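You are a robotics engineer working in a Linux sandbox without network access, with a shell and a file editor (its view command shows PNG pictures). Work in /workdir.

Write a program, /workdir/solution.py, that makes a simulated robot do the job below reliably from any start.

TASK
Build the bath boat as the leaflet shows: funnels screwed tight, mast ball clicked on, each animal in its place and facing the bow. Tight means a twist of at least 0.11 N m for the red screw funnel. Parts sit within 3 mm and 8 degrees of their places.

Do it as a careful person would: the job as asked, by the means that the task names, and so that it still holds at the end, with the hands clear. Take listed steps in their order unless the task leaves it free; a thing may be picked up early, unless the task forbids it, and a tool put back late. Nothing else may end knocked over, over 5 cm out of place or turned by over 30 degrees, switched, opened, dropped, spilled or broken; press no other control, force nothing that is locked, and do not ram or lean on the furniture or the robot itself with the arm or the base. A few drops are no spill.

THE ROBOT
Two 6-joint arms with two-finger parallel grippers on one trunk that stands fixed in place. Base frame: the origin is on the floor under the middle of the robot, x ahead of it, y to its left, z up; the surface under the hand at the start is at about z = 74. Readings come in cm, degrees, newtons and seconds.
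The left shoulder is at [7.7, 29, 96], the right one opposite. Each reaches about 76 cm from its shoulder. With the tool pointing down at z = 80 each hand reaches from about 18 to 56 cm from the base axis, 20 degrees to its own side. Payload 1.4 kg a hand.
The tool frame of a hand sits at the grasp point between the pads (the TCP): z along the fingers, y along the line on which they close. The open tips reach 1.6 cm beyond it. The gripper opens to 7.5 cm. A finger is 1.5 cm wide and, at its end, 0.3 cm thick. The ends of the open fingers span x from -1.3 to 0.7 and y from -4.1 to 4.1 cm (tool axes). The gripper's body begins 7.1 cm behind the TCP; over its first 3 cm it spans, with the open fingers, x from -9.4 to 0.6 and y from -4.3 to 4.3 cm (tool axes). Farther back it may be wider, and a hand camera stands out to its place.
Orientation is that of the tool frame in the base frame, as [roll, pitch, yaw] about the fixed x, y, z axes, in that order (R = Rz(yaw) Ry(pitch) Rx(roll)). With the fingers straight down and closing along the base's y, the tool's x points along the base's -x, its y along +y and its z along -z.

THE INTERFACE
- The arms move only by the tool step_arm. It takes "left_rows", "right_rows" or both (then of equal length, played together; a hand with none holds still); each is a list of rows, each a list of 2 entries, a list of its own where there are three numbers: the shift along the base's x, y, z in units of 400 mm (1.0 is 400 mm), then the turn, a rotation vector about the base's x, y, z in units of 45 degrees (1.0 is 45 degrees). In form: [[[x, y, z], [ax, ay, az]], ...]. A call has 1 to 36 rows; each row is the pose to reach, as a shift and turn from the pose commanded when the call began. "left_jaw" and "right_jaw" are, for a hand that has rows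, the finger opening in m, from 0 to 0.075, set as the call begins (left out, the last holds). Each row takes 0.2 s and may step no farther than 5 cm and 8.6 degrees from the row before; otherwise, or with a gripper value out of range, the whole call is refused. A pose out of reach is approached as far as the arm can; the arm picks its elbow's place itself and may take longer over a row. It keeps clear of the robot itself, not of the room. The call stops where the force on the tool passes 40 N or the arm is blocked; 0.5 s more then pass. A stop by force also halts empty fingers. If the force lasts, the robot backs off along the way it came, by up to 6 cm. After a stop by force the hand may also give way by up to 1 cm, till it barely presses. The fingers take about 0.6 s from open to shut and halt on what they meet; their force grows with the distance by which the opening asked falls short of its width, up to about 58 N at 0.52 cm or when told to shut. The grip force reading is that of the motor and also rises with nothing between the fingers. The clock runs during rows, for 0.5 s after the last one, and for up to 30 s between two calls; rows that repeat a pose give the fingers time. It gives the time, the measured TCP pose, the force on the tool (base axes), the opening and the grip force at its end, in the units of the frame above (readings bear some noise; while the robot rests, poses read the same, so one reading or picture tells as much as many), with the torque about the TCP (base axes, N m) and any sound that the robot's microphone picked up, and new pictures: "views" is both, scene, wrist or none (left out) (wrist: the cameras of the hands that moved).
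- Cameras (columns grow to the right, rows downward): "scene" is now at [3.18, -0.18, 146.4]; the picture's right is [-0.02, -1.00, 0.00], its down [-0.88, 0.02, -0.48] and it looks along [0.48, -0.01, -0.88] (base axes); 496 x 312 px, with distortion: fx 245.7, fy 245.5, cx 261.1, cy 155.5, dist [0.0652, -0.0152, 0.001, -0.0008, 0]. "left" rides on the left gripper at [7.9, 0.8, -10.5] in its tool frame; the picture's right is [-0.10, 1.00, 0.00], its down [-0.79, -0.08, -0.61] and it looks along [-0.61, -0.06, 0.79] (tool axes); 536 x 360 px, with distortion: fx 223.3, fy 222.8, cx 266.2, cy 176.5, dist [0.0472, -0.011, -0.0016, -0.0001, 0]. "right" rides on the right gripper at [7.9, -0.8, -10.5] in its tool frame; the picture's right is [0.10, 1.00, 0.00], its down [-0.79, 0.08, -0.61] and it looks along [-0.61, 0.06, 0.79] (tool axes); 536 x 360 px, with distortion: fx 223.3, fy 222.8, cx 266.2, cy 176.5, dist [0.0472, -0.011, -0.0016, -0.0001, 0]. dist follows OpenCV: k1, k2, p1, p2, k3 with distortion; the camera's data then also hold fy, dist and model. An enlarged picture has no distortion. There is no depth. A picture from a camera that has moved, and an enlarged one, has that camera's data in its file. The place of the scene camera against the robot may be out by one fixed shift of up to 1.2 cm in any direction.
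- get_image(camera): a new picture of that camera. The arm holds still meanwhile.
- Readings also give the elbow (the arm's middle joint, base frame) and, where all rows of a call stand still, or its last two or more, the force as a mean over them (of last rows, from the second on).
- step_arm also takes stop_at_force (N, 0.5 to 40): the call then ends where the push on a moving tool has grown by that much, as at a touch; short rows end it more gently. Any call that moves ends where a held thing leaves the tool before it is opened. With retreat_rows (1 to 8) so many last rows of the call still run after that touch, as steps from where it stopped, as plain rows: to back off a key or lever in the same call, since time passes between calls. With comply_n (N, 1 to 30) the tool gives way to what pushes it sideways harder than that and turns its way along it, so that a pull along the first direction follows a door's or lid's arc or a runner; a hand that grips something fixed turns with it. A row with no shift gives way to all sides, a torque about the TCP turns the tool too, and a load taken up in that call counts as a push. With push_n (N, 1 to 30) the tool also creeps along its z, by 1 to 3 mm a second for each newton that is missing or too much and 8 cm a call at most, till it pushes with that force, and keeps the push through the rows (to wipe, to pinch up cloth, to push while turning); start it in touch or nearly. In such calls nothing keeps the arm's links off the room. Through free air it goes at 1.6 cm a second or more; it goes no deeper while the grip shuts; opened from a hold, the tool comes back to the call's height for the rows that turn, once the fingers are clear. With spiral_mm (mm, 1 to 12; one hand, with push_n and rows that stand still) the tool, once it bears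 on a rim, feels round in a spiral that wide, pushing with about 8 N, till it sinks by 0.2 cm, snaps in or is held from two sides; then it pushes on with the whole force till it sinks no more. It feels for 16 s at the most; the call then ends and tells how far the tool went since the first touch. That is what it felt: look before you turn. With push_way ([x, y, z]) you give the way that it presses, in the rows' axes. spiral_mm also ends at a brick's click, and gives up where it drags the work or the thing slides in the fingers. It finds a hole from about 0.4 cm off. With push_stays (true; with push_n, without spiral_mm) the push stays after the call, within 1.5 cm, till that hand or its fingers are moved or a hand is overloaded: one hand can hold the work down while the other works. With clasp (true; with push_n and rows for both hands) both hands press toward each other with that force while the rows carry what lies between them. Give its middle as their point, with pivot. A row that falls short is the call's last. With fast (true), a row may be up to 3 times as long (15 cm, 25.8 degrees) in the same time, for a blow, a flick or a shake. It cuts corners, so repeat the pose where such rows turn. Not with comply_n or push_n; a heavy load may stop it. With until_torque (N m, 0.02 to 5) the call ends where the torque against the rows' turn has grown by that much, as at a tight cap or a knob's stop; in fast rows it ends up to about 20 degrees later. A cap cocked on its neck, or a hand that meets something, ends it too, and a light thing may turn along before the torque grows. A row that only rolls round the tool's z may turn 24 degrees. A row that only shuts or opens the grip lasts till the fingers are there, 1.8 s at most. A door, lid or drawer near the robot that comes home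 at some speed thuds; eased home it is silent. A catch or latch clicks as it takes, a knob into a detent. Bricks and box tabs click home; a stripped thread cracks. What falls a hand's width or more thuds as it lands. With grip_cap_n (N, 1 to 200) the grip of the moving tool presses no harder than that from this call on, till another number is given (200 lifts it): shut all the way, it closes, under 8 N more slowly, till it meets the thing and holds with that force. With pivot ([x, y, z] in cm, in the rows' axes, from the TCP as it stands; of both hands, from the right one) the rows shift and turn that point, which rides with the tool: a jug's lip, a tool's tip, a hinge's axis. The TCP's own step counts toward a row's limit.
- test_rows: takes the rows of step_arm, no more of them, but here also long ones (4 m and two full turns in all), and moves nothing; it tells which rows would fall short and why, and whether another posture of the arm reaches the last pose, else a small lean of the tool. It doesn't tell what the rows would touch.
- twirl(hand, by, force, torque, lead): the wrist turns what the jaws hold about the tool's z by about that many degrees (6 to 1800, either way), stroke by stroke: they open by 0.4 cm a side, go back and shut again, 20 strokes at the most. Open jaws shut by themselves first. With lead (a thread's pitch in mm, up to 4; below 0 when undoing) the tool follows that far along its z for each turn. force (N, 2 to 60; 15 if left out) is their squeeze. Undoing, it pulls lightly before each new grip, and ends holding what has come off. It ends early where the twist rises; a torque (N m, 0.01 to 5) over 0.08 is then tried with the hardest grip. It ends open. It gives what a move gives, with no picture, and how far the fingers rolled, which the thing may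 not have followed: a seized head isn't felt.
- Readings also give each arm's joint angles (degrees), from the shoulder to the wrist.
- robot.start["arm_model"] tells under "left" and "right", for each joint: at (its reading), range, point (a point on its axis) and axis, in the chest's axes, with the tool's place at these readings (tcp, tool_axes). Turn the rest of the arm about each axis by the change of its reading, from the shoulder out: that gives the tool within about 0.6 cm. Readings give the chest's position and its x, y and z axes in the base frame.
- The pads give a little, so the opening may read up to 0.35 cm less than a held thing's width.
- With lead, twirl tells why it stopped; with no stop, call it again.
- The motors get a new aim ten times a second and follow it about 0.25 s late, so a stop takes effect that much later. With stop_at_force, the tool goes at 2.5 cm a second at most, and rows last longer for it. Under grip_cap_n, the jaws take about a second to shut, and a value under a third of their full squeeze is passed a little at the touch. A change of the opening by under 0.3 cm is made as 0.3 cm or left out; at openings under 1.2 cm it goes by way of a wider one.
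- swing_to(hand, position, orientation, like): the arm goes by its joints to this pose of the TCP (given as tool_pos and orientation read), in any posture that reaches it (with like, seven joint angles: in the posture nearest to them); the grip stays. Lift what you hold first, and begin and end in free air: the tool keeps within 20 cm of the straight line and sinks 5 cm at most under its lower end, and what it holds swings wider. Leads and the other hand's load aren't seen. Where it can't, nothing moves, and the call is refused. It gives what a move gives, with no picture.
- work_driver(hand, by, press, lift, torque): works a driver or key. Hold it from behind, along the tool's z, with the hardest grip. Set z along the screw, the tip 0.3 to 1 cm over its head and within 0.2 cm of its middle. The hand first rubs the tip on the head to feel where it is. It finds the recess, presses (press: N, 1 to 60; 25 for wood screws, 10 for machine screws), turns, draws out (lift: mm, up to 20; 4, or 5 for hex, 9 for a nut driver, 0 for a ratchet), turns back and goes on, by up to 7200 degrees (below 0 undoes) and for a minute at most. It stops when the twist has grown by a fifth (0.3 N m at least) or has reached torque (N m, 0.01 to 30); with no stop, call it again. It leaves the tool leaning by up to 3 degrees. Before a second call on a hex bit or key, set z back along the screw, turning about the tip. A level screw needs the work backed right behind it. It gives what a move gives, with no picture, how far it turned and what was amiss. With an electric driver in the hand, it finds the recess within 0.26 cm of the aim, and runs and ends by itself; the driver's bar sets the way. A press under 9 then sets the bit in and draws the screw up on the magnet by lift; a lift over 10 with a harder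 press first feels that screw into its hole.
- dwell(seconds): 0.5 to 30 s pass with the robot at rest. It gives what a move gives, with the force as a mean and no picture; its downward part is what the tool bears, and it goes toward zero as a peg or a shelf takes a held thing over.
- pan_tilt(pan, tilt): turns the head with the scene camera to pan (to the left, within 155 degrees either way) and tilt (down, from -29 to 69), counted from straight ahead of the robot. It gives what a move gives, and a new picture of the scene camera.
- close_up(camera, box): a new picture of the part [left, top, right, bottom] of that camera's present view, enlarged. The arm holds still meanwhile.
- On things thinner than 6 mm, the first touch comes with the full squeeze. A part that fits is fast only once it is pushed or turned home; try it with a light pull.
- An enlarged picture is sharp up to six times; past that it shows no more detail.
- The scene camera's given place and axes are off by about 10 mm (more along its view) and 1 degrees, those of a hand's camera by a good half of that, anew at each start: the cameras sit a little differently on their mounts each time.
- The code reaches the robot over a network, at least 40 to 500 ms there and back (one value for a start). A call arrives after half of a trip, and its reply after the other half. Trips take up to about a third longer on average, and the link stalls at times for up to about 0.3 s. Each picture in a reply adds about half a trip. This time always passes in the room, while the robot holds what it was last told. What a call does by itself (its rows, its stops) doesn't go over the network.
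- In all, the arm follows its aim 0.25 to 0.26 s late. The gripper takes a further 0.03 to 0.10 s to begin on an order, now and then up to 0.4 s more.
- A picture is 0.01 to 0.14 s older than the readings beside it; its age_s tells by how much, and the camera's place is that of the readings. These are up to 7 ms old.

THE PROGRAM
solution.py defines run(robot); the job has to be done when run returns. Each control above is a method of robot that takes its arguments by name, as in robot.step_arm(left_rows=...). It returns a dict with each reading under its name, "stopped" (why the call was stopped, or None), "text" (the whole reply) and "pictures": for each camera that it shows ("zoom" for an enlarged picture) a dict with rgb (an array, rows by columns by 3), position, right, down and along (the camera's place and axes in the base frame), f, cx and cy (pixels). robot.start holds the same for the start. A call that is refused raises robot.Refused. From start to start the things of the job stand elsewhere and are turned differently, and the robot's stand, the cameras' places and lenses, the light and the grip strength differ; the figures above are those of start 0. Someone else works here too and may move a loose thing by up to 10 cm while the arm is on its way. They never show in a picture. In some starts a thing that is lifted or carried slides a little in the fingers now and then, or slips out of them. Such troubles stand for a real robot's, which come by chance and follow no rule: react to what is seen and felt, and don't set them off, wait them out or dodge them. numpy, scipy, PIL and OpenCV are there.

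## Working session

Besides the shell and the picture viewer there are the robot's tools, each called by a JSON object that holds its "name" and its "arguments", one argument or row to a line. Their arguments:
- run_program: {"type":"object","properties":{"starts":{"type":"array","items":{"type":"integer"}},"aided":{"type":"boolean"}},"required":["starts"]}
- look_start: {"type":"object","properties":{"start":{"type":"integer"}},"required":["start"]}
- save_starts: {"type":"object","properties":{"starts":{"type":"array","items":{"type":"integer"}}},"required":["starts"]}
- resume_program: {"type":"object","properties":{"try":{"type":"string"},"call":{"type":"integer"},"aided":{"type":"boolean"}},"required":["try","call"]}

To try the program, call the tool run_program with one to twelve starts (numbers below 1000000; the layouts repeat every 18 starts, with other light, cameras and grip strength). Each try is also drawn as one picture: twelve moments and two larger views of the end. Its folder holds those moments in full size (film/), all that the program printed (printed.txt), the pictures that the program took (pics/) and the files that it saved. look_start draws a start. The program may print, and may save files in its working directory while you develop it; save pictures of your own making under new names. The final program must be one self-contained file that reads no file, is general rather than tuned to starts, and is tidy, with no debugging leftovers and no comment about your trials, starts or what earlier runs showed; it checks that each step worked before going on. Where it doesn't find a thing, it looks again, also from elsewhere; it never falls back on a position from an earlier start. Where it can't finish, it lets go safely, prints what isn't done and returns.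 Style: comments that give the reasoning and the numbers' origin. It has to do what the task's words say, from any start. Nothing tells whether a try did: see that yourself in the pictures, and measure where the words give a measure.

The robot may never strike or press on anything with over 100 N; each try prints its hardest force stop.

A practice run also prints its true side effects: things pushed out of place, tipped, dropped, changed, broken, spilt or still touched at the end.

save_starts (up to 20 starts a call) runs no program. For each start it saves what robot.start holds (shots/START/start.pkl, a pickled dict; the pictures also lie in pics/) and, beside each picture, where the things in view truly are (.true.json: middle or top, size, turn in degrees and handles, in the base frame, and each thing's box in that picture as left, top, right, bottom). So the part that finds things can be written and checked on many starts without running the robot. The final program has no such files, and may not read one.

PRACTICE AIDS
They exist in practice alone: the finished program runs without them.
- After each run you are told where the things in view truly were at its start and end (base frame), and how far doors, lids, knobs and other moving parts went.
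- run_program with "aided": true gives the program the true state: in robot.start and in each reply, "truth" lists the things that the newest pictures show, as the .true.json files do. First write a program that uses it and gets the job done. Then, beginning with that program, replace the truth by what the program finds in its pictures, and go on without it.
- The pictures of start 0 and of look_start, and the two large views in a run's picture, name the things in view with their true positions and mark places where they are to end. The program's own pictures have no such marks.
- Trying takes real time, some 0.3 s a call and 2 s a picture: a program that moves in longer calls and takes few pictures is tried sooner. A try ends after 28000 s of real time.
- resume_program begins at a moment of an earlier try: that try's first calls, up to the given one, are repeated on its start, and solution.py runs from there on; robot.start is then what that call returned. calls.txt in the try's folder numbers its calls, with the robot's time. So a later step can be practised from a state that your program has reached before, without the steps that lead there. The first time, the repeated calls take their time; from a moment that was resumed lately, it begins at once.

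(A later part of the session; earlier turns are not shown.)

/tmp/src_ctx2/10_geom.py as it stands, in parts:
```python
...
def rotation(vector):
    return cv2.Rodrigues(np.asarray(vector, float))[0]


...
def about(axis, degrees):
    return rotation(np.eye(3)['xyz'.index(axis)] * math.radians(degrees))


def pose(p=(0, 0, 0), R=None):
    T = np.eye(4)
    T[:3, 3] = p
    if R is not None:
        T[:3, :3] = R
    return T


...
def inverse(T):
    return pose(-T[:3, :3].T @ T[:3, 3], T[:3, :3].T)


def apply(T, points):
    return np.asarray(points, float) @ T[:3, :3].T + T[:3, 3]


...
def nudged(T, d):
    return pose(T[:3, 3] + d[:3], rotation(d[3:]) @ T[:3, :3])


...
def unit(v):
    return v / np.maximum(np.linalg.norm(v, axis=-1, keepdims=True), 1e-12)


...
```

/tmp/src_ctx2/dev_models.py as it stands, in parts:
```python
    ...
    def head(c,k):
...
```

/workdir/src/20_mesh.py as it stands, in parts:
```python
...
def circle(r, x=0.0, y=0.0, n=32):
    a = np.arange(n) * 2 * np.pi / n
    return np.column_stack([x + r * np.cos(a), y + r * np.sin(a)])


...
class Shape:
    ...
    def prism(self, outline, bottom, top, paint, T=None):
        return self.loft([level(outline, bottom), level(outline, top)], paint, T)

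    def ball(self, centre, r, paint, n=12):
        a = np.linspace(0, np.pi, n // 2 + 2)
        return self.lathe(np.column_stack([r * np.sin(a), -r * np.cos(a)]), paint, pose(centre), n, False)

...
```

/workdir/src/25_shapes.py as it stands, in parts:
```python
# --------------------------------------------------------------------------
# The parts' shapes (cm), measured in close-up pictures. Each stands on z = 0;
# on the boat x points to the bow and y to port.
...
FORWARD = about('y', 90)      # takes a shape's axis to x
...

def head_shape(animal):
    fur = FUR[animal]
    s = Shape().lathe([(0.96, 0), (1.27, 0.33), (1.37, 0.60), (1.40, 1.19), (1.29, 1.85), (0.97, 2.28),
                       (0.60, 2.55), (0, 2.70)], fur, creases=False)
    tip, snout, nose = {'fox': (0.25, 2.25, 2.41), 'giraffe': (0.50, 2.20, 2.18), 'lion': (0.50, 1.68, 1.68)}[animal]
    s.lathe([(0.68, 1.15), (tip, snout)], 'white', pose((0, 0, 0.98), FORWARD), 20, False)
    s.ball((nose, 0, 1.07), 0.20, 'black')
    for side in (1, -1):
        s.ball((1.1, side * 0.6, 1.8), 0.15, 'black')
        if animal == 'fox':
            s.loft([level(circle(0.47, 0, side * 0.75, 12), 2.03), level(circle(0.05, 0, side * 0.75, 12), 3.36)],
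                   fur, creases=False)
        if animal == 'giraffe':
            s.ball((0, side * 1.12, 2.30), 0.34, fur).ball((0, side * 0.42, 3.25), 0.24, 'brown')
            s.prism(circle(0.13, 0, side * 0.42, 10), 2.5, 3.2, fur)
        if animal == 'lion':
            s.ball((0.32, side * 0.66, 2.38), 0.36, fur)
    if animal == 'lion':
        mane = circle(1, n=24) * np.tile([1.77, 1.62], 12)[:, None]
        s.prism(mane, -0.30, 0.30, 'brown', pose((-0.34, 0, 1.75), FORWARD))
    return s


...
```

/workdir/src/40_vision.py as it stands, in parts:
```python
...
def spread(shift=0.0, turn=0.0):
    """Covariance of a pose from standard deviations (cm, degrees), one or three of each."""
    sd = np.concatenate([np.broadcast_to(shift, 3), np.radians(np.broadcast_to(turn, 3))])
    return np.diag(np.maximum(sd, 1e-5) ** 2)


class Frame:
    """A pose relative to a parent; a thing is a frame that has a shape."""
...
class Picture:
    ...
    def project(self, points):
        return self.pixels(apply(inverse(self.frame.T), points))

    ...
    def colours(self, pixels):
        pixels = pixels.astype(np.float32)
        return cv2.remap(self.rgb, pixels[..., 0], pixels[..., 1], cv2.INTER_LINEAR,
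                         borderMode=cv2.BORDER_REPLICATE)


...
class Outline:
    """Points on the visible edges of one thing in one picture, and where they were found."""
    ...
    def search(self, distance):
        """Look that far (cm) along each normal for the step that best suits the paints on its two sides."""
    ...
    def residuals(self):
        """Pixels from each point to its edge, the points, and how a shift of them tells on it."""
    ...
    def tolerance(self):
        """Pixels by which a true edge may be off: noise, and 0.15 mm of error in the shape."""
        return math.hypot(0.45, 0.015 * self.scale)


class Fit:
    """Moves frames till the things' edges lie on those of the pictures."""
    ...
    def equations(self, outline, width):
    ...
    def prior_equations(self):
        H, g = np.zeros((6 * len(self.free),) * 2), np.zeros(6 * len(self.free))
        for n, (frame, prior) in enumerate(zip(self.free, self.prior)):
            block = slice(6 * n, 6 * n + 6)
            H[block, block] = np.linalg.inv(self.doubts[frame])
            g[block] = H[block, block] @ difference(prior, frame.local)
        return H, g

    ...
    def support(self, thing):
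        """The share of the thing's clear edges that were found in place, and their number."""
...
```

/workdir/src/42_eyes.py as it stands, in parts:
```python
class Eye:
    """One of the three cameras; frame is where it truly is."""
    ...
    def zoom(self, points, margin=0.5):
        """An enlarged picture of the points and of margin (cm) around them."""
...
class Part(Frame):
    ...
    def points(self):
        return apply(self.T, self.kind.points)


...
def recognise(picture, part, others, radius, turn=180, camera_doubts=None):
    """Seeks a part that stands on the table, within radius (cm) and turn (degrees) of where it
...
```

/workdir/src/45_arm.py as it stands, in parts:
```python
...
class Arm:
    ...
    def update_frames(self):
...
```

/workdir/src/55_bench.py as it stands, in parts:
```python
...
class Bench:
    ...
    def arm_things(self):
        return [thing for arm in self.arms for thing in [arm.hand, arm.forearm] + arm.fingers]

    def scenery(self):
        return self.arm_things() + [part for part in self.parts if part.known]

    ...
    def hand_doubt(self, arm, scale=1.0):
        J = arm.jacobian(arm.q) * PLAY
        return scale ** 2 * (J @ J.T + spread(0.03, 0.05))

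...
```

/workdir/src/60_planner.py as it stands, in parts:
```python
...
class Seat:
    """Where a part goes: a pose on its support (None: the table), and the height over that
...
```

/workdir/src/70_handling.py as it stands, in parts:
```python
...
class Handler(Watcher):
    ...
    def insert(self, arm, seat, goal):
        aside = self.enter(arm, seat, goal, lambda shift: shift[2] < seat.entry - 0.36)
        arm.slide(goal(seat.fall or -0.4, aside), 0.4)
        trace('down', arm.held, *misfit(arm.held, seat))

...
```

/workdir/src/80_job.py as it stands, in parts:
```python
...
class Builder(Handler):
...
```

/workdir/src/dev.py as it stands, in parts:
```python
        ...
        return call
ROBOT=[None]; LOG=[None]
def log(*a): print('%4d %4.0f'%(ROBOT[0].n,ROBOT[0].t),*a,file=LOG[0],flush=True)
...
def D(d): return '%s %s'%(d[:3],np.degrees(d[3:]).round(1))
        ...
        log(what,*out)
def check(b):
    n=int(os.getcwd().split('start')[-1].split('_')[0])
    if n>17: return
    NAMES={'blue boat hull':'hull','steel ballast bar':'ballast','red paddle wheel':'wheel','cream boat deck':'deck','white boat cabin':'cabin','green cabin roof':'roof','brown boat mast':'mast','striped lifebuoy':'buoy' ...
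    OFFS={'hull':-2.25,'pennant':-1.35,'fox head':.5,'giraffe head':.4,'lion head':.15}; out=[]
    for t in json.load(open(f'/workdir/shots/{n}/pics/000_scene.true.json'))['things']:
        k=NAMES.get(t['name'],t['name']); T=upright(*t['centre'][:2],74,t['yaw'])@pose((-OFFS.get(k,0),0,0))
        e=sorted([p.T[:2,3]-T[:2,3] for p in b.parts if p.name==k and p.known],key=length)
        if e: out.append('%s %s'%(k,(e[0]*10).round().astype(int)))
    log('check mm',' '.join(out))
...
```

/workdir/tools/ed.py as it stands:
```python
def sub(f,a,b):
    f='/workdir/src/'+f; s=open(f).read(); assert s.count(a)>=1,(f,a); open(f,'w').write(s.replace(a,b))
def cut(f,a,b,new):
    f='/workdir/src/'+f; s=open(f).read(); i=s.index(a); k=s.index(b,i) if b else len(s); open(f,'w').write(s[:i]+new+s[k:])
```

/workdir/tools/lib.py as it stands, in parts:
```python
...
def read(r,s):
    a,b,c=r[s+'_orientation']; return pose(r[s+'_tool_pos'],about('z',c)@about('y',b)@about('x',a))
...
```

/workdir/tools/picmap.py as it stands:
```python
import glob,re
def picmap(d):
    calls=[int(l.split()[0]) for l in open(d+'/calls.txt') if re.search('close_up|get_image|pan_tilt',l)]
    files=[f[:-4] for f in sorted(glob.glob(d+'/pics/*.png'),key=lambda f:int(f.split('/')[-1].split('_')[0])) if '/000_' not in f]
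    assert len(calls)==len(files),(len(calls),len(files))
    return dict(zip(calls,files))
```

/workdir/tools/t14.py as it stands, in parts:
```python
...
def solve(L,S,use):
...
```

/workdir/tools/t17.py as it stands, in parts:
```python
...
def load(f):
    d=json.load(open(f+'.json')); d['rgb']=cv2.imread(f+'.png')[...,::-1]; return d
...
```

View /workdir/pics/a.png

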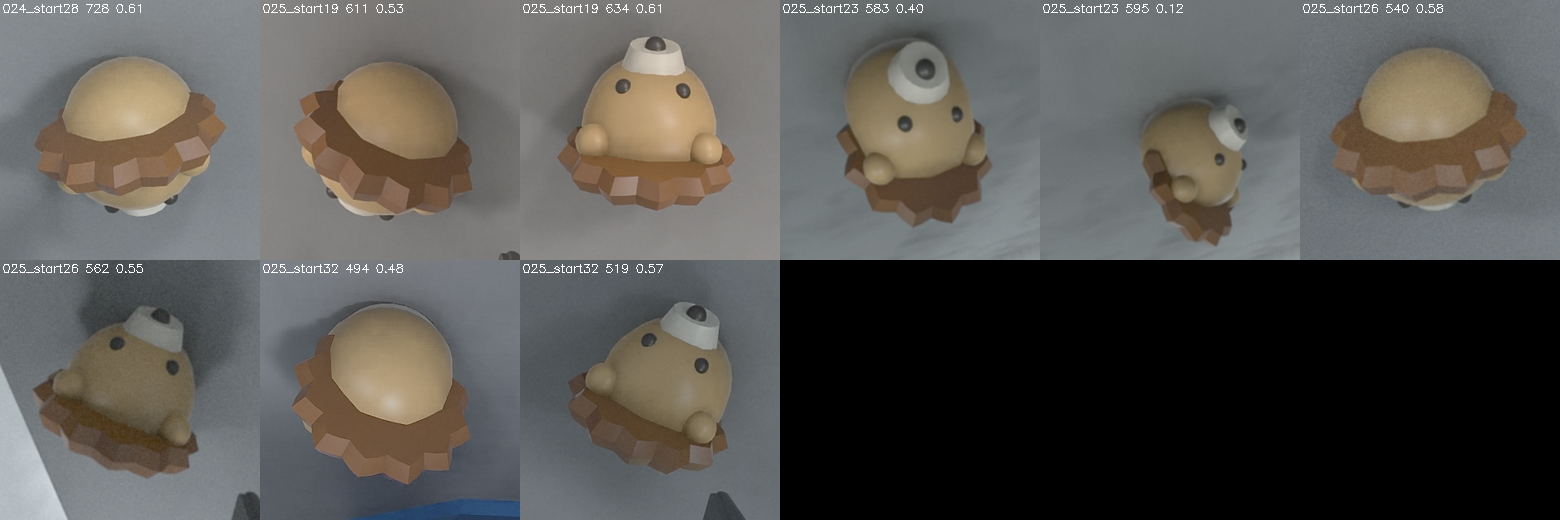

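```bash
cd /workdir; cat runs/025_start23/pics/638_zoom.json; echo; cat runs/025_start23/pics/672_right.json; echo; cat tools/refine.py; cat tools/build.py; tail -c 600 src/42_eyes.py
```

```text
{"position": [56.95, -3.86, 81.14], "right": [0.0691, 0.9381, 0.3395], "down": [0.0176, -0.3413, 0.9398], "along": [0.9975, -0.0589, -0.0401], "f": 600.8, "cx": 343.8, "cy": 416.5, "age_s": 0.098}
{"position": [33.21, -15.17, 89.99], "right": [0.4887, 0.872, -0.029], "down": [0.727, -0.3888, 0.5659], "along": [0.4822, -0.2976, -0.8239], "f": 223.3, "cx": 266.2, "cy": 176.5, "fy": 222.8, "dist": [0.0472, -0.011, -0.0016, -0.0001, 0], "model": "radial", "age_s": 0.09}
# refine two-decimal literals of one shape function. obs: list of dict(pics=[Picture], part=Frame(with doubt), others=[Frame], arg=())
from fake import *
import re, lib
PAT=re.compile(r'(?<![\w.])\d+\.\d\d(?!\d)')
def refine(fn,obs,reaches=(8,8,6,6,4,4,3,3,3),write=False,sd=.08):
    path='/workdir/src/25_shapes.py'; src=open(path).read(); a=src.index('def '+fn+'('); b=src.find('\n\n\n',a); b=len(src) if b<0 else b; text=src[a:b]
    x0=np.array([float(v) for v in PAT.findall(text)]); x=x0.copy()
    def code(x,f='%.6f'): it=iter(x); return PAT.sub(lambda m:f%next(it),text)
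    def make(x,arg): g=dict(vars(lib)); exec(code(x),g); return g[fn](*arg)
    for o in obs:
        fr=[f for it in [o['part']]+[p.frame for p in o['pics']] for f in it.lineage()]; o['free']=[f for f in dict.fromkeys(fr) if f.doubt is not None]; o['prior']=[f.local.copy() for f in o['free']]
    for reach in reaches:
        S={};D={}
        for arg in {o['arg'] for o in obs}:
            S[arg]=make(x,arg); D[arg]=np.array([(make(x+1e-3*e,arg).vertices-S[arg].vertices)/1e-3 for e in np.eye(len(x))])
        HH=np.eye(len(x))/sd**2; gg=(x0-x)/sd**2; back=[]; sup=[]
        for o in obs:
            t=o['part']; t.shape=S[o['arg']]; F=Fit.__new__(Fit); F.free=o['free']; F.prior=o['prior']; n=6*len(F.free)
            H=np.zeros((n+len(x),)*2); g=np.zeros(len(H)); H[:n,:n],g[:n]=F.prior_equations(); F.outlines=[]
            for p in o['pics']:
                ol=Outline(p,t,[t]+o['others'],260)
                if len(ol.points)<5: continue
                k=max(1,p.f/length(t.T[:3,3]-p.frame.T[:3,3])/20); ol.search(int(reach*k)); F.outlines.append(ol)
                J,r,w=F.equations(ol,reach*k*.6); slope=ol.residuals()[2]@t.T[:3,:3]; e=t.shape.edges[ol.edge]; sh=ol.share[:,None]
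                J=np.column_stack([J,np.einsum('pnk,nk->np',D[o['arg']][:,e[:,0]]*(1-sh)+D[o['arg']][:,e[:,1]]*sh,slope)])
                H+=J.T@(J*w[:,None]); g+=J.T@(r*w)
            Hi=np.linalg.inv(H[:n,:n]); HH+=H[n:,n:]-H[n:,:n]@Hi@H[:n,n:]; gg+=g[n:]-H[n:,:n]@Hi@g[:n]; back.append((Hi,g[:n],H[:n,n:])); o['out']=F.outlines; sup.append(F.support(t)[0])
        dx=np.linalg.solve(HH,gg); x+=dx
        for o,(Hi,g,B) in zip(obs,back):
            for f,d in zip(o['free'],(Hi@(g-B@dx)).reshape(-1,6)): f.local=nudged(f.local,d)
    s=np.sqrt(np.diag(np.linalg.inv(HH)))
    print(fn,len(obs),'support %.2f'%np.mean(sup),' '.join('%.2f>%.2f(%d)'%(a,b,c*100+.5) for a,b,c in zip(x0,x,s) if abs(a-b)>.014))
    if write: open(path,'w').write(src[:a]+code(np.abs(x),'%.2f')+src[b:])
def show(obs,n=12,size=240):
    ims=[]
    for o in obs[:n]:
        for ol in o['out']:
            p=ol.picture; px=p.project(apply(o['part'].T,o['part'].shape.vertices)); c=(px.min(0)+px.max(0))/2; h=np.ptp(px,axis=0).max()*.55; z=size/2/h
            M=np.array([[z,0,size/2-c[0]*z],[0,z,size/2-c[1]*z]]); im=(255*(np.clip(cv2.warpAffine(p.rgb,M,(size,size),flags=cv2.INTER_CUBIC),0,255)/255)**.7).astype(np.uint8)
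            r=ol.residuals()[0]; ok=(abs(r)<2.5*ol.tolerance())&(ol.weight>.2)
            for (u,v),k in zip(p.project(apply(o['part'].T,ol.points))*z+M[:,2],ok): im[max(int(v+.5),0):int(v+1.5),max(int(u+.5),0):int(u+1.5)]=(0,255,0) if k else (255,0,255)
            ims.append(im)
    return ims
import sys,glob
# usage: build.py [extra dev files...]; only= prefix list
parts=sorted(glob.glob('/workdir/src/[0-9][0-9]_*.py'))
args=sys.argv[1:]
if args and args[0].startswith('upto'): parts=[p for p in parts if int(p.split('/')[-1][:2])<=int(args[0][4:])]; args=args[1:]
open('/workdir/solution.py','w').write('\n\n\n'.join(open(p).read().strip('\n') for p in parts+args)+'\n')
             candidates.append((merit, part.name, part.local, colour_share(picture, part, others)))
        taken = []
        for merit, name, T, share in sorted(candidates, key=lambda candidate: -candidate[0]):
            part = next((part for part in wanted if part.name == name and not part.known), None)
            if part and merit > 0.4 and all(length(T[:3, 3] - other.T[:3, 3]) > other.kind.girth + 1 for other in taken):
                part.local, part.known, part.share = T, True, share
                taken.append(part)
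        trace('survey', candidates, parts, plan)
    return plan
```

```bash
cd /workdir; cat > tools/replay.py <<'P'
# offline replay of one vision step from snaps.pkl:  B,args,kw=bench(run,snap)
import os; os.environ['OFFLINE']='1'
from lib import *
import lib
from picmap import picmap
QUIET=[False]
class Fake:
    def __init__(s,d,start,n): s.m=picmap(d); s.start=start; s.n=n; s.t=0
    def pic(s,key):
        s.n+=1; f=s.m[s.n]; data=json.load(open(f+'.json')); data['rgb']=cv2.imread(f+'.png')[...,::-1]; return {'pictures':{key:data}}
    def get_image(s,camera): return s.pic(camera)
    def close_up(s,camera,box): return s.pic('zoom')
def snaps(d):
    out=[]
    with open(d+'/snaps.pkl','rb') as f:
        while True:
            try: out.append(pickle.load(f))
            except EOFError: return out
CACHE={}
def bench(d,st):
    if d not in CACHE:
        ck=pickle.load(open(sorted(glob.glob(d+'/ck*.pkl'))[0],'rb')); r=Fake(d,ck['start'],0); B=Builder(r); B.head=Eye(r,'scene',Frame(ck['headT']),ck['head']); B.all=list(B.parts); CACHE[d]=B
    B=CACHE[d]; B.robot.n=st['n']; lib.ROBOT[0]=B.robot; st=pickle.loads(pickle.dumps(st))
    B.parts=[]
    for s in st['parts']: B.parts.append(next(p for p in B.all if p.name==s['name'] and p not in B.parts))
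    fr=lambda f:None if f is None else B.parts[f[1]] if f[0]=='part' else B.arms[f[1]].hand
    B.__dict__.update(st['B']); B.head.frame.local=st['headT']
    for a,s in zip(B.arms,st['arms']): a.camera.local=s.pop('camera'); a.held=fr(s.pop('held')); a.__dict__.update(s); a.update_frames()
    for p,s in zip(B.parts,st['parts']): p.parent=fr(s.pop('parent')); p.__dict__.update(s)
    args=[B.arms[x[1]] if x[0]=='arm' else B.parts[x[1]] if x[0]=='part' else Seat(None if x[1] is None else B.parts[x[1]],*x[2:]) if x[0]=='seat' else x[1] for x in st['args']]
    return B,args,st['kw']
def name_of(st):
    for x in st['args']:
        if x[0]=='part': return st['parts'][x[1]]['name']
    if st['args']:
        h=st['arms'][st['args'][0][1]]['held']; return h and st['parts'][h[1]]['name']
src=open('/workdir/src/dev.py').read()
exec(src[src.index('ROBOT=[None]'):src.index('def check(b)')],vars(lib)); lib.LOG[0]=sys.stdout
os.makedirs('/workdir/off',exist_ok=True); os.chdir('/workdir/off')
def quiet(): lib.LOG[0]=open(os.devnull,'w'); lib.overlay=lambda *a:None
P
cat > tools/refine.py <<'P'
# refine the two-decimal literals of one shape function.
# obs: list of dict(pics=[Picture], part=Frame, doubts={frame: cov}, others=[Frame], arg=())
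from replay import *
import re
PAT=re.compile(r'(?<![\w.])\d+\.\d\d(?!\d)')
def frozen(things): return [Frame(t.T,shape=t.shape) for t in things]
def refine(fn,obs,reaches=(.2,.2,.15,.15,.1,.1,.06,.06,.06),write=False,sd=.08,edit=lambda t:t):
    path='/workdir/src/25_shapes.py'; src=open(path).read(); a=src.index('def '+fn+'('); b=src.find('\n\n\n',a); b=len(src) if b<0 else b; text=edit(src[a:b])
    x0=np.array([float(v) for v in PAT.findall(text)]); x=x0.copy()
    def code(x,f='%.6f'): it=iter(x); return PAT.sub(lambda m:f%next(it),text)
    def make(x,arg): g=dict(vars(lib)); exec(code(x),g); return g[fn](*arg)
    for o in obs: o['prior']=[f.local.copy() for f in o['doubts']]
    for reach in reaches:
        S={};D={}
        for arg in {o['arg'] for o in obs}:
            S[arg]=make(x,arg); D[arg]=np.array([(make(x+1e-3*e,arg).vertices-S[arg].vertices)/1e-3 for e in np.eye(len(x))])
        HH=np.eye(len(x))/sd**2; gg=(x0-x)/sd**2; back=[]; sup=[]
        for o in obs:
            t=o['part']; t.shape=S[o['arg']]; F=Fit.__new__(Fit); F.doubts=o['doubts']; F.free=list(F.doubts); F.prior=o['prior']; n=6*len(F.free)
            H=np.zeros((n+len(x),)*2); g=np.zeros(len(H)); H[:n,:n],g[:n]=F.prior_equations(); F.outlines=[]
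            for p in o['pics']:
                ol=Outline(p,t,[t]+o['others'],260)
                if len(ol.points)<5: continue
                ol.search(reach); F.outlines.append(ol)
                J,r,w=F.equations(ol,ol.reach*.6); slope=ol.residuals()[2]@t.T[:3,:3]; e=t.shape.edges[ol.edge]; sh=ol.share[:,None]
                J=np.column_stack([J,np.einsum('pnk,nk->np',D[o['arg']][:,e[:,0]]*(1-sh)+D[o['arg']][:,e[:,1]]*sh,slope)])
                H+=J.T@(J*w[:,None]); g+=J.T@(r*w)
            Hi=np.linalg.inv(H[:n,:n]); HH+=H[n:,n:]-H[n:,:n]@Hi@H[:n,n:]; gg+=g[n:]-H[n:,:n]@Hi@g[:n]; back.append((Hi,g[:n],H[:n,n:])); o['out']=F.outlines; sup.append(F.support(t)[0])
        dx=np.linalg.solve(HH,gg); x+=dx
        for o,(Hi,g,B) in zip(obs,back):
            for f,d in zip(o['doubts'],(Hi@(g-B@dx)).reshape(-1,6)): f.local=nudged(f.local,d)
    s=np.sqrt(np.diag(np.linalg.inv(HH)))
    print(fn,len(obs),'support %.2f'%np.mean(sup),np.round(sup,2),' '.join('%.2f>%.2f(%d)'%(a,b,c*100+.5) for a,b,c in zip(x0,x,s) if abs(a-b)>.014))
    if write: open(path,'w').write(src[:a]+code(np.abs(x),'%.2f')+src[b:])
def show(obs,n=18,size=260):
    ims=[]
    for o in obs:
        for ol in o['out']:
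            p=ol.picture; px=p.project(apply(o['part'].T,o['part'].shape.vertices)); c=(px.min(0)+px.max(0))/2; h=np.ptp(px,axis=0).max()*.55; z=size/2/h
            M=np.array([[z,0,size/2-c[0]*z],[0,z,size/2-c[1]*z]]); im=(255*(np.clip(cv2.warpAffine(p.rgb,M,(size,size),flags=cv2.INTER_CUBIC),0,255)/255)**.7).astype(np.uint8)
            r=ol.residuals()[0]; ok=(abs(r)<2.5*ol.tolerance())&(ol.weight>.2)
            for (u,v),k in zip(p.project(apply(o['part'].T,ol.points))*z+M[:,2],ok): im[max(int(v),0):int(v+2),max(int(u),0):int(u+2)]=(0,255,0) if k else (255,0,255)
            ims.append(im)
    ims=ims[:n]; ims+=[ims[0]*0]*(-len(ims)%6)
    cv2.imwrite('/workdir/pics/a.png',np.vstack([np.hstack(ims[i:i+6]) for i in range(0,len(ims),6)])[...,::-1])
def table_views(runs,names,least=.38):
    """refind pictures of these parts, with the part as the program now places it"""
    obs=[]
    for d in runs:
        for st in snaps(d):
            if st['what']=='refind' and name_of(st) in names:
                B,(arm,part),_=bench(d,st)
                if part.parent is not None: continue
                pic=arm.eye.zoom(part.points(),2); m=recognise(pic,part,B.scenery(),1.8,180,{arm.hand:B.hand_doubt(arm,1.5)+spread((0,0,.15))})
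                if m<least: continue
                pic.frame=Frame(pic.frame.T); t=Frame(part.T,shape=part.shape)
                obs.append(dict(pics=[pic],part=t,doubts={t:spread((.3,.3,.12),(.3,.3,5))},others=frozen(B.arm_things()),arg=tuple(part.name.split()[:-1]),name=part.name))
    return obs
P
cat > tools/t18.py <<'P'
from refine import *
quiet()
obs=table_views(sorted(glob.glob('/workdir/runs/025_*')),['lion head'])
start=[o['part'].local for o in obs]
for n in (12,13,14,16):
    for o,T in zip(obs,start): o['part'].local=T
    ed=lambda t:t.replace("circle(1, n=24) * np.tile([1.77, 1.62], 12)","circle(1, n=%d) * np.tile([1.80, 1.52], %d)"%(2*n,n)).replace("-0.30, 0.30, 'brown', pose((-0.34, 0, 1.75), FORWARD)","-0.20, 0.20, 'brown', pose((-0.34, 0, 1.78), about('x', 180) @ FORWARD)")
    refine('head_shape',obs,edit=ed,sd=.1)
    if n==14: show(obs)
P
python tools/t18.py
```

```text
head_shape 7 support 0.62 [0.59 0.68 0.58 0.65 0.7  0.45 0.69] 0.33>0.36(6) 0.60>0.53(5) 1.40>1.42(1) 1.29>1.31(4) 0.97>0.95(9) 2.28>2.26(9) 1.68>1.69(2) 0.68>0.65(1) 1.15>1.28(2) 0.32>0.34(2) 0.66>0.62(3) 2.38>2.33(4) 1.80>1.76(1) 1.52>1.56(1) 0.20>0.26(6) 0.20>0.26(6) 1.78>1.81(2)
head_shape 7 support 0.61 [0.63 0.68 0.6  0.6  0.64 0.48 0.64] 1.27>1.30(3) 0.33>0.38(5) 0.60>0.55(5) 1.40>1.42(1) 1.29>1.31(4) 0.60>0.58(9) 2.55>2.53(8) 0.68>0.65(1) 1.15>1.28(2) 0.66>0.62(2) 2.38>2.33(4) 1.80>1.78(1) 0.20>0.25(6) 0.20>0.24(6)
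head_shape 7 support 0.61 [0.61 0.7  0.54 0.62 0.67 0.48 0.67] 0.96>0.97(3) 1.27>1.31(3) 0.33>0.39(5) 0.60>0.56(6) 1.40>1.42(1) 1.29>1.32(4) 1.85>1.82(6) 0.60>0.59(9) 2.55>2.52(7) 0.68>0.65(1) 1.15>1.27(2) 0.66>0.61(2) 2.38>2.33(4) 1.80>1.75(1) 1.52>1.55(1) 0.20>0.28(6) 0.20>0.27(6)
head_shape 7 support 0.62 [0.61 0.71 0.59 0.6  0.66 0.47 0.66] 1.27>1.30(3) 0.33>0.38(6) 0.60>0.55(6) 1.40>1.42(1) 1.29>1.31(4) 1.85>1.83(6) 1.68>1.69(2) 0.68>0.65(1) 1.15>1.28(2) 0.66>0.63(3) 2.38>2.33(5) 1.80>1.76(1) 1.52>1.54(1) 0.20>0.27(6) 0.20>0.27(6) 1.78>1.81(2)
```

View /workdir/pics/a.png

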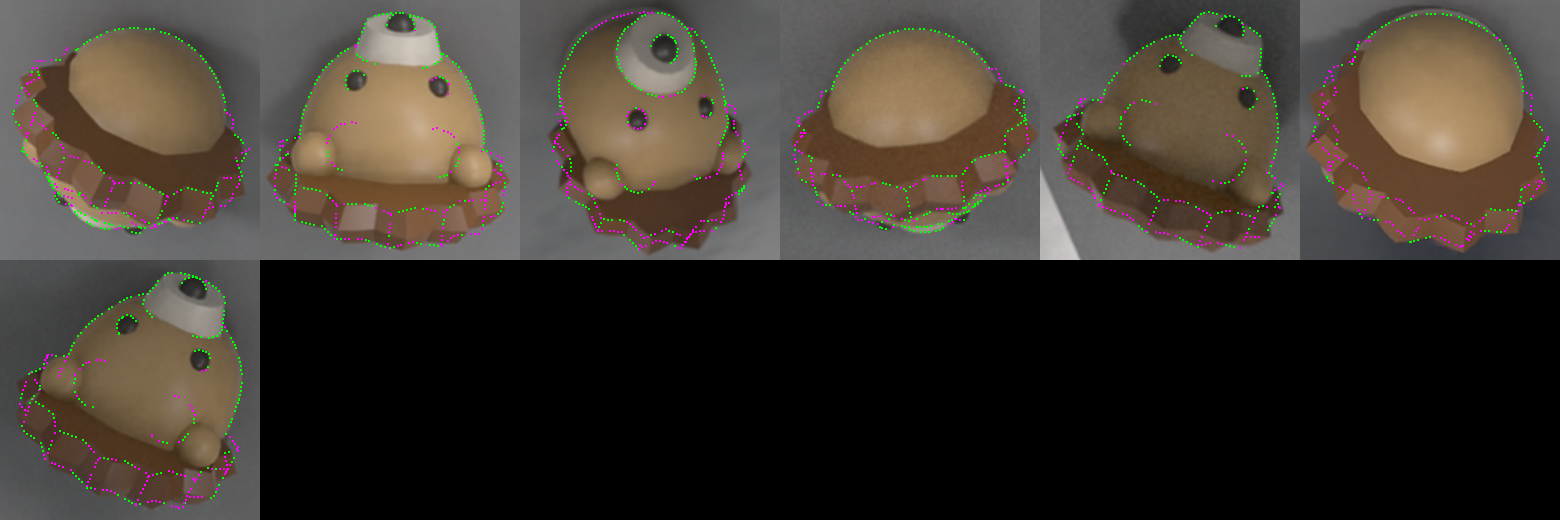

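```bash
cd /workdir; cat > tools/t18.py <<'P'
from refine import *
quiet()
obs=table_views(sorted(glob.glob('/workdir/runs/025_*')),['lion head'])
ims=[]
for o,x in zip([obs[i] for i in (0,2,3,5)],(-.55,-.15,-.55,-.55)):
    y,z=np.meshgrid(np.linspace(-2.2,2.2,396),np.linspace(4.2,-.2,396))
    p=o['pics'][0]; im=p.colours(p.project(apply(o['part'].T,np.stack([y*0+x,y,z],-1)))); im=(255*(np.clip(im,0,255)/255)**.6).astype(np.uint8)
    for r in (1.5,1.8): cv2.circle(im,(198,int((4.2-1.8)*90)),int(r*90),(0,255,0),1)
    for a in range(0,360,30): cv2.line(im,(int(198+170*np.sin(np.radians(a))),int(216-170*np.cos(np.radians(a)))),(int(198+185*np.sin(np.radians(a))),int(216-185*np.cos(np.radians(a)))),(255,255,0),1)
    ims.append(im)
cv2.imwrite('/workdir/pics/a.png',np.hstack(ims)[...,::-1])
# ears by triangulation of hand-picked pixels in the show() crops
def ray(o,u,v,size=260):
    p=o['pics'][0]; px=p.project(apply(o['part'].T,o['part'].shape.vertices)); c=(px.min(0)+px.max(0))/2; h=np.ptp(px,axis=0).max()*.55; z=size/2/h
    q=(np.array([u,v])-size/2)/z+c; T=inverse(o['part'].T)@p.frame.T; return T[:3,3],unit(T[:3,:3]@np.array([*((q-p.centre)/p.f),1]))
for k,pts in ((1,[(52,153),(212,165)]),(2,[(82,178),(208,153)]),(6,[(62,112),(197,186)])):
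    for u,v in pts:
        a,d=ray(obs[k],u,v); print(k,[a+d*(x-a[0])/d[0] for x in (0.0,0.1,.2)])
P
python tools/t18.py
```

```text
1 [array([-0.  ,  1.17,  1.89]), array([0.1 , 1.16, 2.12]), array([0.2 , 1.15, 2.34])]
1 [array([ 0.  , -1.22,  1.98]), array([ 0.1 , -1.19,  2.2 ]), array([ 0.2 , -1.17,  2.43])]
2 [array([0.  , 1.14, 2.21]), array([0.1 , 1.17, 2.25]), array([0.2 , 1.2 , 2.28])]
2 [array([ 0.  , -1.25,  2.22]), array([ 0.1 , -1.2 ,  2.26]), array([ 0.2 , -1.15,  2.3 ])]
6 [array([0.  , 1.28, 1.84]), array([0.1 , 1.24, 2.03]), array([0.2 , 1.2 , 2.23])]
6 [array([ 0.  , -1.12,  2.1 ]), array([ 0.1 , -1.13,  2.29]), array([ 0.2 , -1.14,  2.48])]
```

View /workdir/pics/a.png

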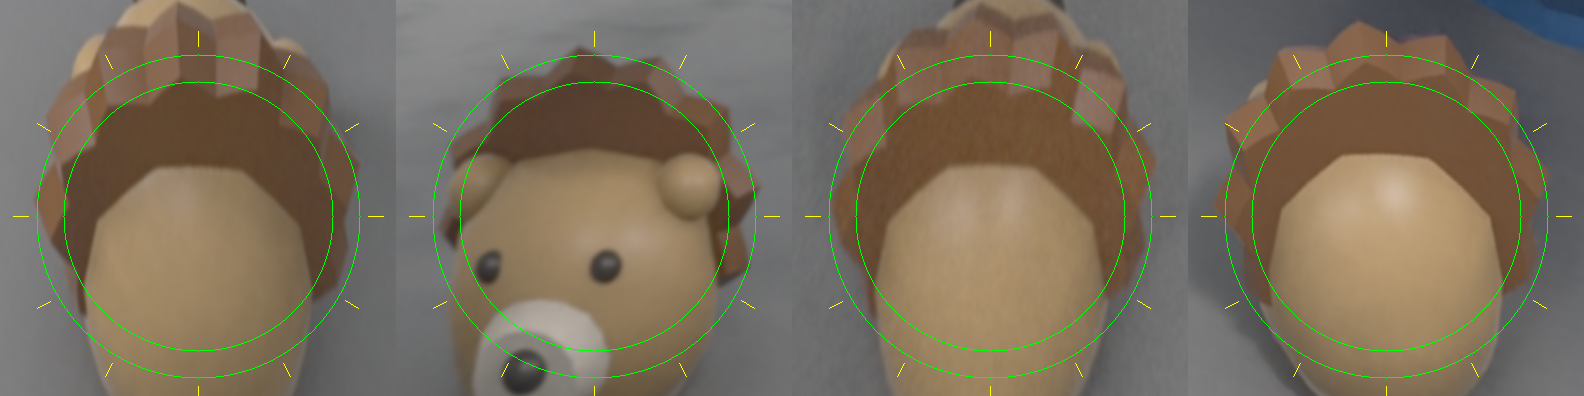

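```bash
cd /workdir; python - <<'P'
import sys; sys.path.insert(0,'tools')
from ed import *
sub('25_shapes.py',"s.ball((0.32, side * 0.66, 2.38), 0.36, fur)","s.ball((0.13, side * 1.18, 2.25), 0.33, fur)")
sub('25_shapes.py',"""        mane = circle(1, n=24) * np.tile([1.77, 1.62], 12)[:, None]
        s.prism(mane, -0.30, 0.30, 'brown', pose((-0.34, 0, 1.75), FORWARD))""",
"""        mane = circle(1, n=26) * np.tile([1.80, 1.52], 13)[:, None]
        s.prism(mane, -0.55, -0.10, 'brown', pose((0, 0, 1.80), about('x', -90) @ FORWARD))""")
P
cat > tools/t18.py <<'P'
from refine import *
quiet()
obs=table_views(sorted(glob.glob('/workdir/runs/025_*')),['lion head','fox head','giraffe head'])
refine('head_shape',obs,sd=.08,write=len(sys.argv)>1)
show(sorted(obs,key=lambda o:o['name'])[::-1],24)
P
python tools/t18.py
```

```text
head_shape 22 support 0.83 [0.85 0.74 0.78 0.85 0.9  0.92 0.65 0.87 0.87 0.87 0.89 0.84 0.73 0.76 0.89 0.91 0.88 0.89 0.65 0.8  0.91 0.9 ] 1.37>1.35(1) 0.60>0.49(2) 1.40>1.42(0) 1.19>1.17(3) 1.85>1.88(2) 2.28>2.30(5) 2.55>2.56(4) 2.25>2.28(3) 2.41>2.39(1) 1.68>1.70(1) 0.68>0.64(0) 1.15>1.29(1) 0.20>0.21(0) 0.47>0.49(1) 2.03>2.01(3) 1.12>1.14(1) 2.30>2.26(2) 0.34>0.30(1) 0.13>0.11(1) 1.18>1.14(1) 0.33>0.35(1) 1.80>1.75(1) 0.55>0.65(1) 0.10>0.05(1)
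```

View /workdir/pics/a.png

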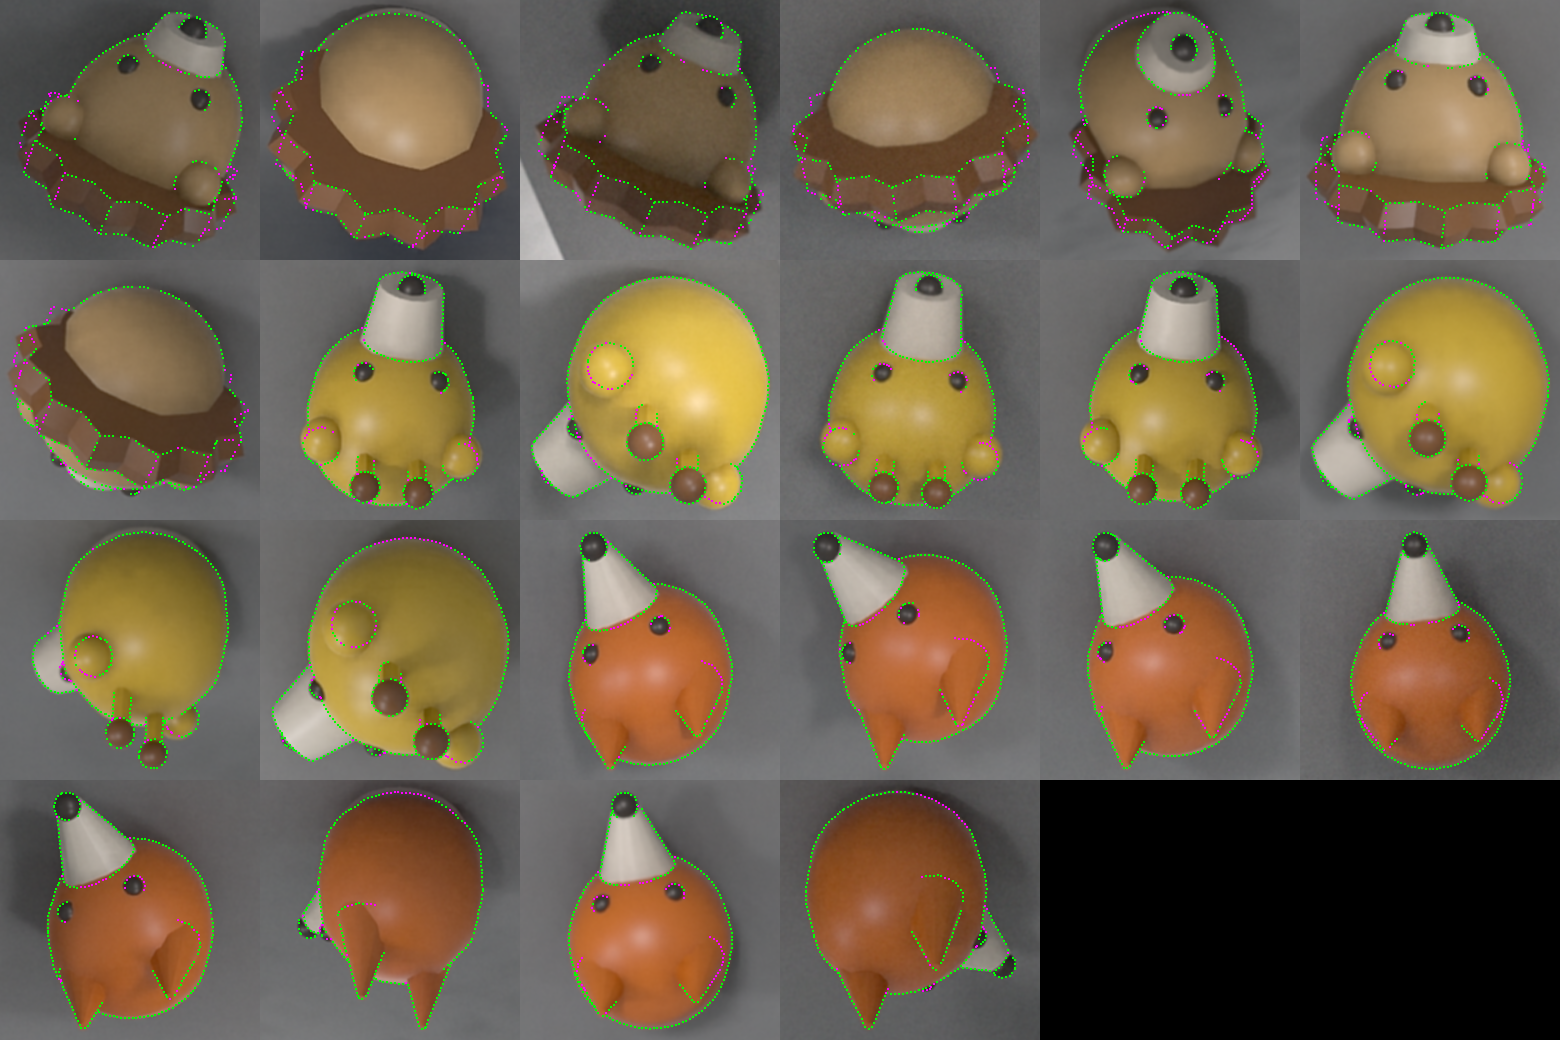

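```bash
cd /workdir; python tools/t18.py w >/dev/null; python - <<'P'
import sys,re; sys.path.insert(0,'tools')
s=open('src/25_shapes.py').read()
s=re.sub(r"circle\(1, n=26\) \* np.tile\(\[(.*?)\], 13\)",r"circle(1, n=28) * np.tile([\1], 14)",s).replace("about('x', -90) @ FORWARD","rotation((-3.02, 0, 0)) @ FORWARD")
open('src/25_shapes.py','w').write(s)
P
python tools/t18.py w;  python tools/t18.py; grep -n -A22 "^def head_shape" src/25_shapes.py
```

```text
head_shape 22 support 0.82 [0.85 0.67 0.76 0.86 0.9  0.91 0.59 0.91 0.84 0.87 0.94 0.83 0.68 0.73 0.92 0.91 0.92 0.89 0.49 0.77 0.93 0.93] 2.30>2.32(5) 1.29>1.31(1) 1.14>1.16(1) 2.26>2.22(2) 1.52>1.59(1) 1.79>1.75(2)
head_shape 22 support 0.82 [0.85 0.67 0.75 0.86 0.9  0.92 0.6  0.9  0.83 0.89 0.94 0.84 0.65 0.75 0.92 0.9  0.93 0.88 0.49 0.76 0.92 0.94] 0.95>0.93(5) 1.16>1.18(1) 2.22>2.21(2) 1.76>1.78(1) 1.75>1.73(2)
139:def head_shape(animal):
140-    fur = FUR[animal]
141-    s = Shape().lathe([(0.97, 0), (1.28, 0.34), (1.35, 0.48), (1.42, 1.16), (1.30, 1.88), (0.95, 2.32),
142-                       (0.62, 2.57), (0, 2.70)], fur, creases=False)
143-    tip, snout, nose = {'fox': (0.24, 2.29, 2.40), 'giraffe': (0.51, 2.19, 2.20), 'lion': (0.51, 1.70, 1.69)}[animal]
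144-    s.lathe([(0.64, 1.31), (tip, snout)], 'white', pose((0, 0, 0.98), FORWARD), 20, False)
145-    s.ball((nose, 0, 1.07), 0.21, 'black')
146-    for side in (1, -1):
147-        s.ball((1.1, side * 0.6, 1.8), 0.16, 'black')
148-        if animal == 'fox':
149-            s.loft([level(circle(0.49, 0, side * 0.76, 12), 2.00), level(circle(0.06, 0, side * 0.75, 12), 3.38)],
150-                   fur, creases=False)
151-        if animal == 'giraffe':
152-            s.ball((0, side * 1.16, 2.22), 0.29, fur).ball((0, side * 0.42, 3.26), 0.24, 'brown')
153-            s.prism(circle(0.14, 0, side * 0.41, 10), 2.5, 3.2, fur)
154-        if animal == 'lion':
155-            s.ball((0.10, side * 1.14, 2.25), 0.36, fur)
156-    if animal == 'lion':
157-        mane = circle(1, n=28) * np.tile([1.76, 1.59], 14)[:, None]
158-        s.prism(mane, -0.65, -0.05, 'brown', pose((0, 0, 1.75), rotation((-3.02, 0, 0)) @ FORWARD))
159-    return s
160-
161-
```

```bash
cd /workdir; cat > tools/t19.py <<'P'
from refine import *
quiet()
obs=table_views(sorted(glob.glob('/workdir/runs/025_*')),['lion head'],.3)
start=[o['part'].local for o in obs]
for n in (12,13,14):
  for ph in (3.06,3.14,3.22,3.30):
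    for o,T in zip(obs,start): o['part'].local=T
    ed=lambda t:t.replace("circle(1, n=28) * np.tile([1.76, 1.59], 14)","circle(1, n=%d) * np.tile([1.80, 1.52], %d)"%(2*n,n)).replace("(0, 0, 1.75), rotation((-3.02","(0, 0, 1.80), rotation((-%.2f"%ph)
    print(n,ph,end=' '); refine('head_shape',obs,(.15,.1,.1,.06,.06),edit=ed,sd=.06)
P
python tools/t19.py | cut -c1-260
```

```text
12 3.06 head_shape 7 support 0.72 [0.7  0.83 0.69 0.69 0.78 0.57 0.8 ] 1.31>1.33(1) 1.80>1.78(1) 3.06>3.03(1)
12 3.14 head_shape 7 support 0.67 [0.63 0.77 0.67 0.67 0.69 0.46 0.76] 1.88>1.86(4) 2.25>2.24(2) 1.80>1.78(1) 1.80>1.83(2) 3.14>3.11(1)
12 3.22 head_shape 7 support 0.60 [0.6  0.67 0.61 0.59 0.62 0.47 0.66] 1.31>1.32(1) 1.80>1.76(1) 1.52>1.56(1) 3.22>3.20(1)
12 3.3 head_shape 7 support 0.59 [0.61 0.66 0.58 0.59 0.63 0.41 0.66] 1.31>1.32(1) 1.80>1.77(1) 1.52>1.57(1) 0.65>0.67(1)
13 3.06 head_shape 7 support 0.72 [0.71 0.8  0.68 0.74 0.78 0.59 0.78] 1.31>1.33(1) 1.80>1.77(1) 3.06>3.04(1)
13 3.14 head_shape 7 support 0.64 [0.64 0.72 0.65 0.63 0.71 0.42 0.7 ] 1.88>1.86(4) 1.31>1.33(1) 1.80>1.78(1) 1.52>1.55(1) 3.14>3.12(1)
13 3.22 head_shape 7 support 0.62 [0.63 0.71 0.58 0.63 0.67 0.39 0.69] 1.31>1.33(1) 1.80>1.77(1) 1.52>1.56(1) 1.80>1.82(2)
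13 3.3 head_shape 7 support 0.60 [0.6  0.69 0.56 0.6  0.62 0.43 0.69] 1.31>1.33(1) 1.80>1.77(1) 1.52>1.55(2) 1.80>1.82(2)
14 3.06 head_shape 7 support 0.65 [0.64 0.73 0.58 0.63 0.71 0.5  0.76] 1.52>1.57(1) 1.80>1.75(2)
14 3.14 head_shape 7 support 0.63 [0.64 0.73 0.59 0.58 0.72 0.44 0.7 ] 1.31>1.33(1) 1.80>1.77(1) 1.52>1.54(1)
14 3.22 head_shape 7 support 0.64 [0.64 0.69 0.62 0.63 0.69 0.5  0.7 ] 1.88>1.87(5) 1.31>1.33(2) 1.80>1.78(1) 1.52>1.50(1) 1.80>1.85(2)
14 3.3 head_shape 7 support 0.65 [0.65 0.71 0.62 0.69 0.67 0.53 0.69] 1.88>1.86(4) 1.31>1.33(2) 1.80>1.77(1) 1.80>1.83(2)
```

```bash
cd /workdir; sed -i 's/for n in (12,13,14):/for n in (11,12,13):/; s/(3.06,3.14,3.22,3.30)/(2.92,2.97,3.02)/' tools/t19.py; python tools/t19.py | cut -c1-200
```

```text
11 2.92 head_shape 7 support 0.67 [0.66 0.77 0.68 0.69 0.69 0.44 0.78] 1.80>1.78(1) 1.52>1.56(1) 2.92>2.94(1)
11 2.97 head_shape 7 support 0.70 [0.71 0.76 0.61 0.72 0.73 0.54 0.82] 0.97>0.98(3) 1.88>1.87(4) 1.52>1.54(1) 2.97>2.99(1)
11 3.02 head_shape 7 support 0.71 [0.77 0.79 0.6  0.7  0.77 0.56 0.8 ] 1.88>1.87(5) 1.80>1.79(1) 1.52>1.54(1)
12 2.92 head_shape 7 support 0.70 [0.68 0.78 0.64 0.7  0.77 0.53 0.81] 0.65>0.63(1) 1.80>1.82(2) 2.92>2.95(1)
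12 2.97 head_shape 7 support 0.73 [0.69 0.84 0.7  0.68 0.8  0.6  0.79] 1.31>1.32(1) 1.80>1.78(1) 2.97>3.00(1)
12 3.02 head_shape 7 support 0.74 [0.7  0.84 0.7  0.71 0.81 0.59 0.82] 1.31>1.32(1) 1.80>1.78(1)
13 2.92 head_shape 7 support 0.65 [0.61 0.71 0.58 0.64 0.73 0.57 0.72] 1.88>1.86(4) 1.80>1.78(1) 2.92>2.95(1)
13 2.97 head_shape 7 support 0.72 [0.72 0.79 0.66 0.72 0.77 0.61 0.79] 1.31>1.32(1) 1.80>1.76(1) 2.97>3.01(1)
13 3.02 head_shape 7 support 0.72 [0.72 0.78 0.65 0.72 0.78 0.59 0.8 ] 1.31>1.32(1) 1.80>1.77(1)
```

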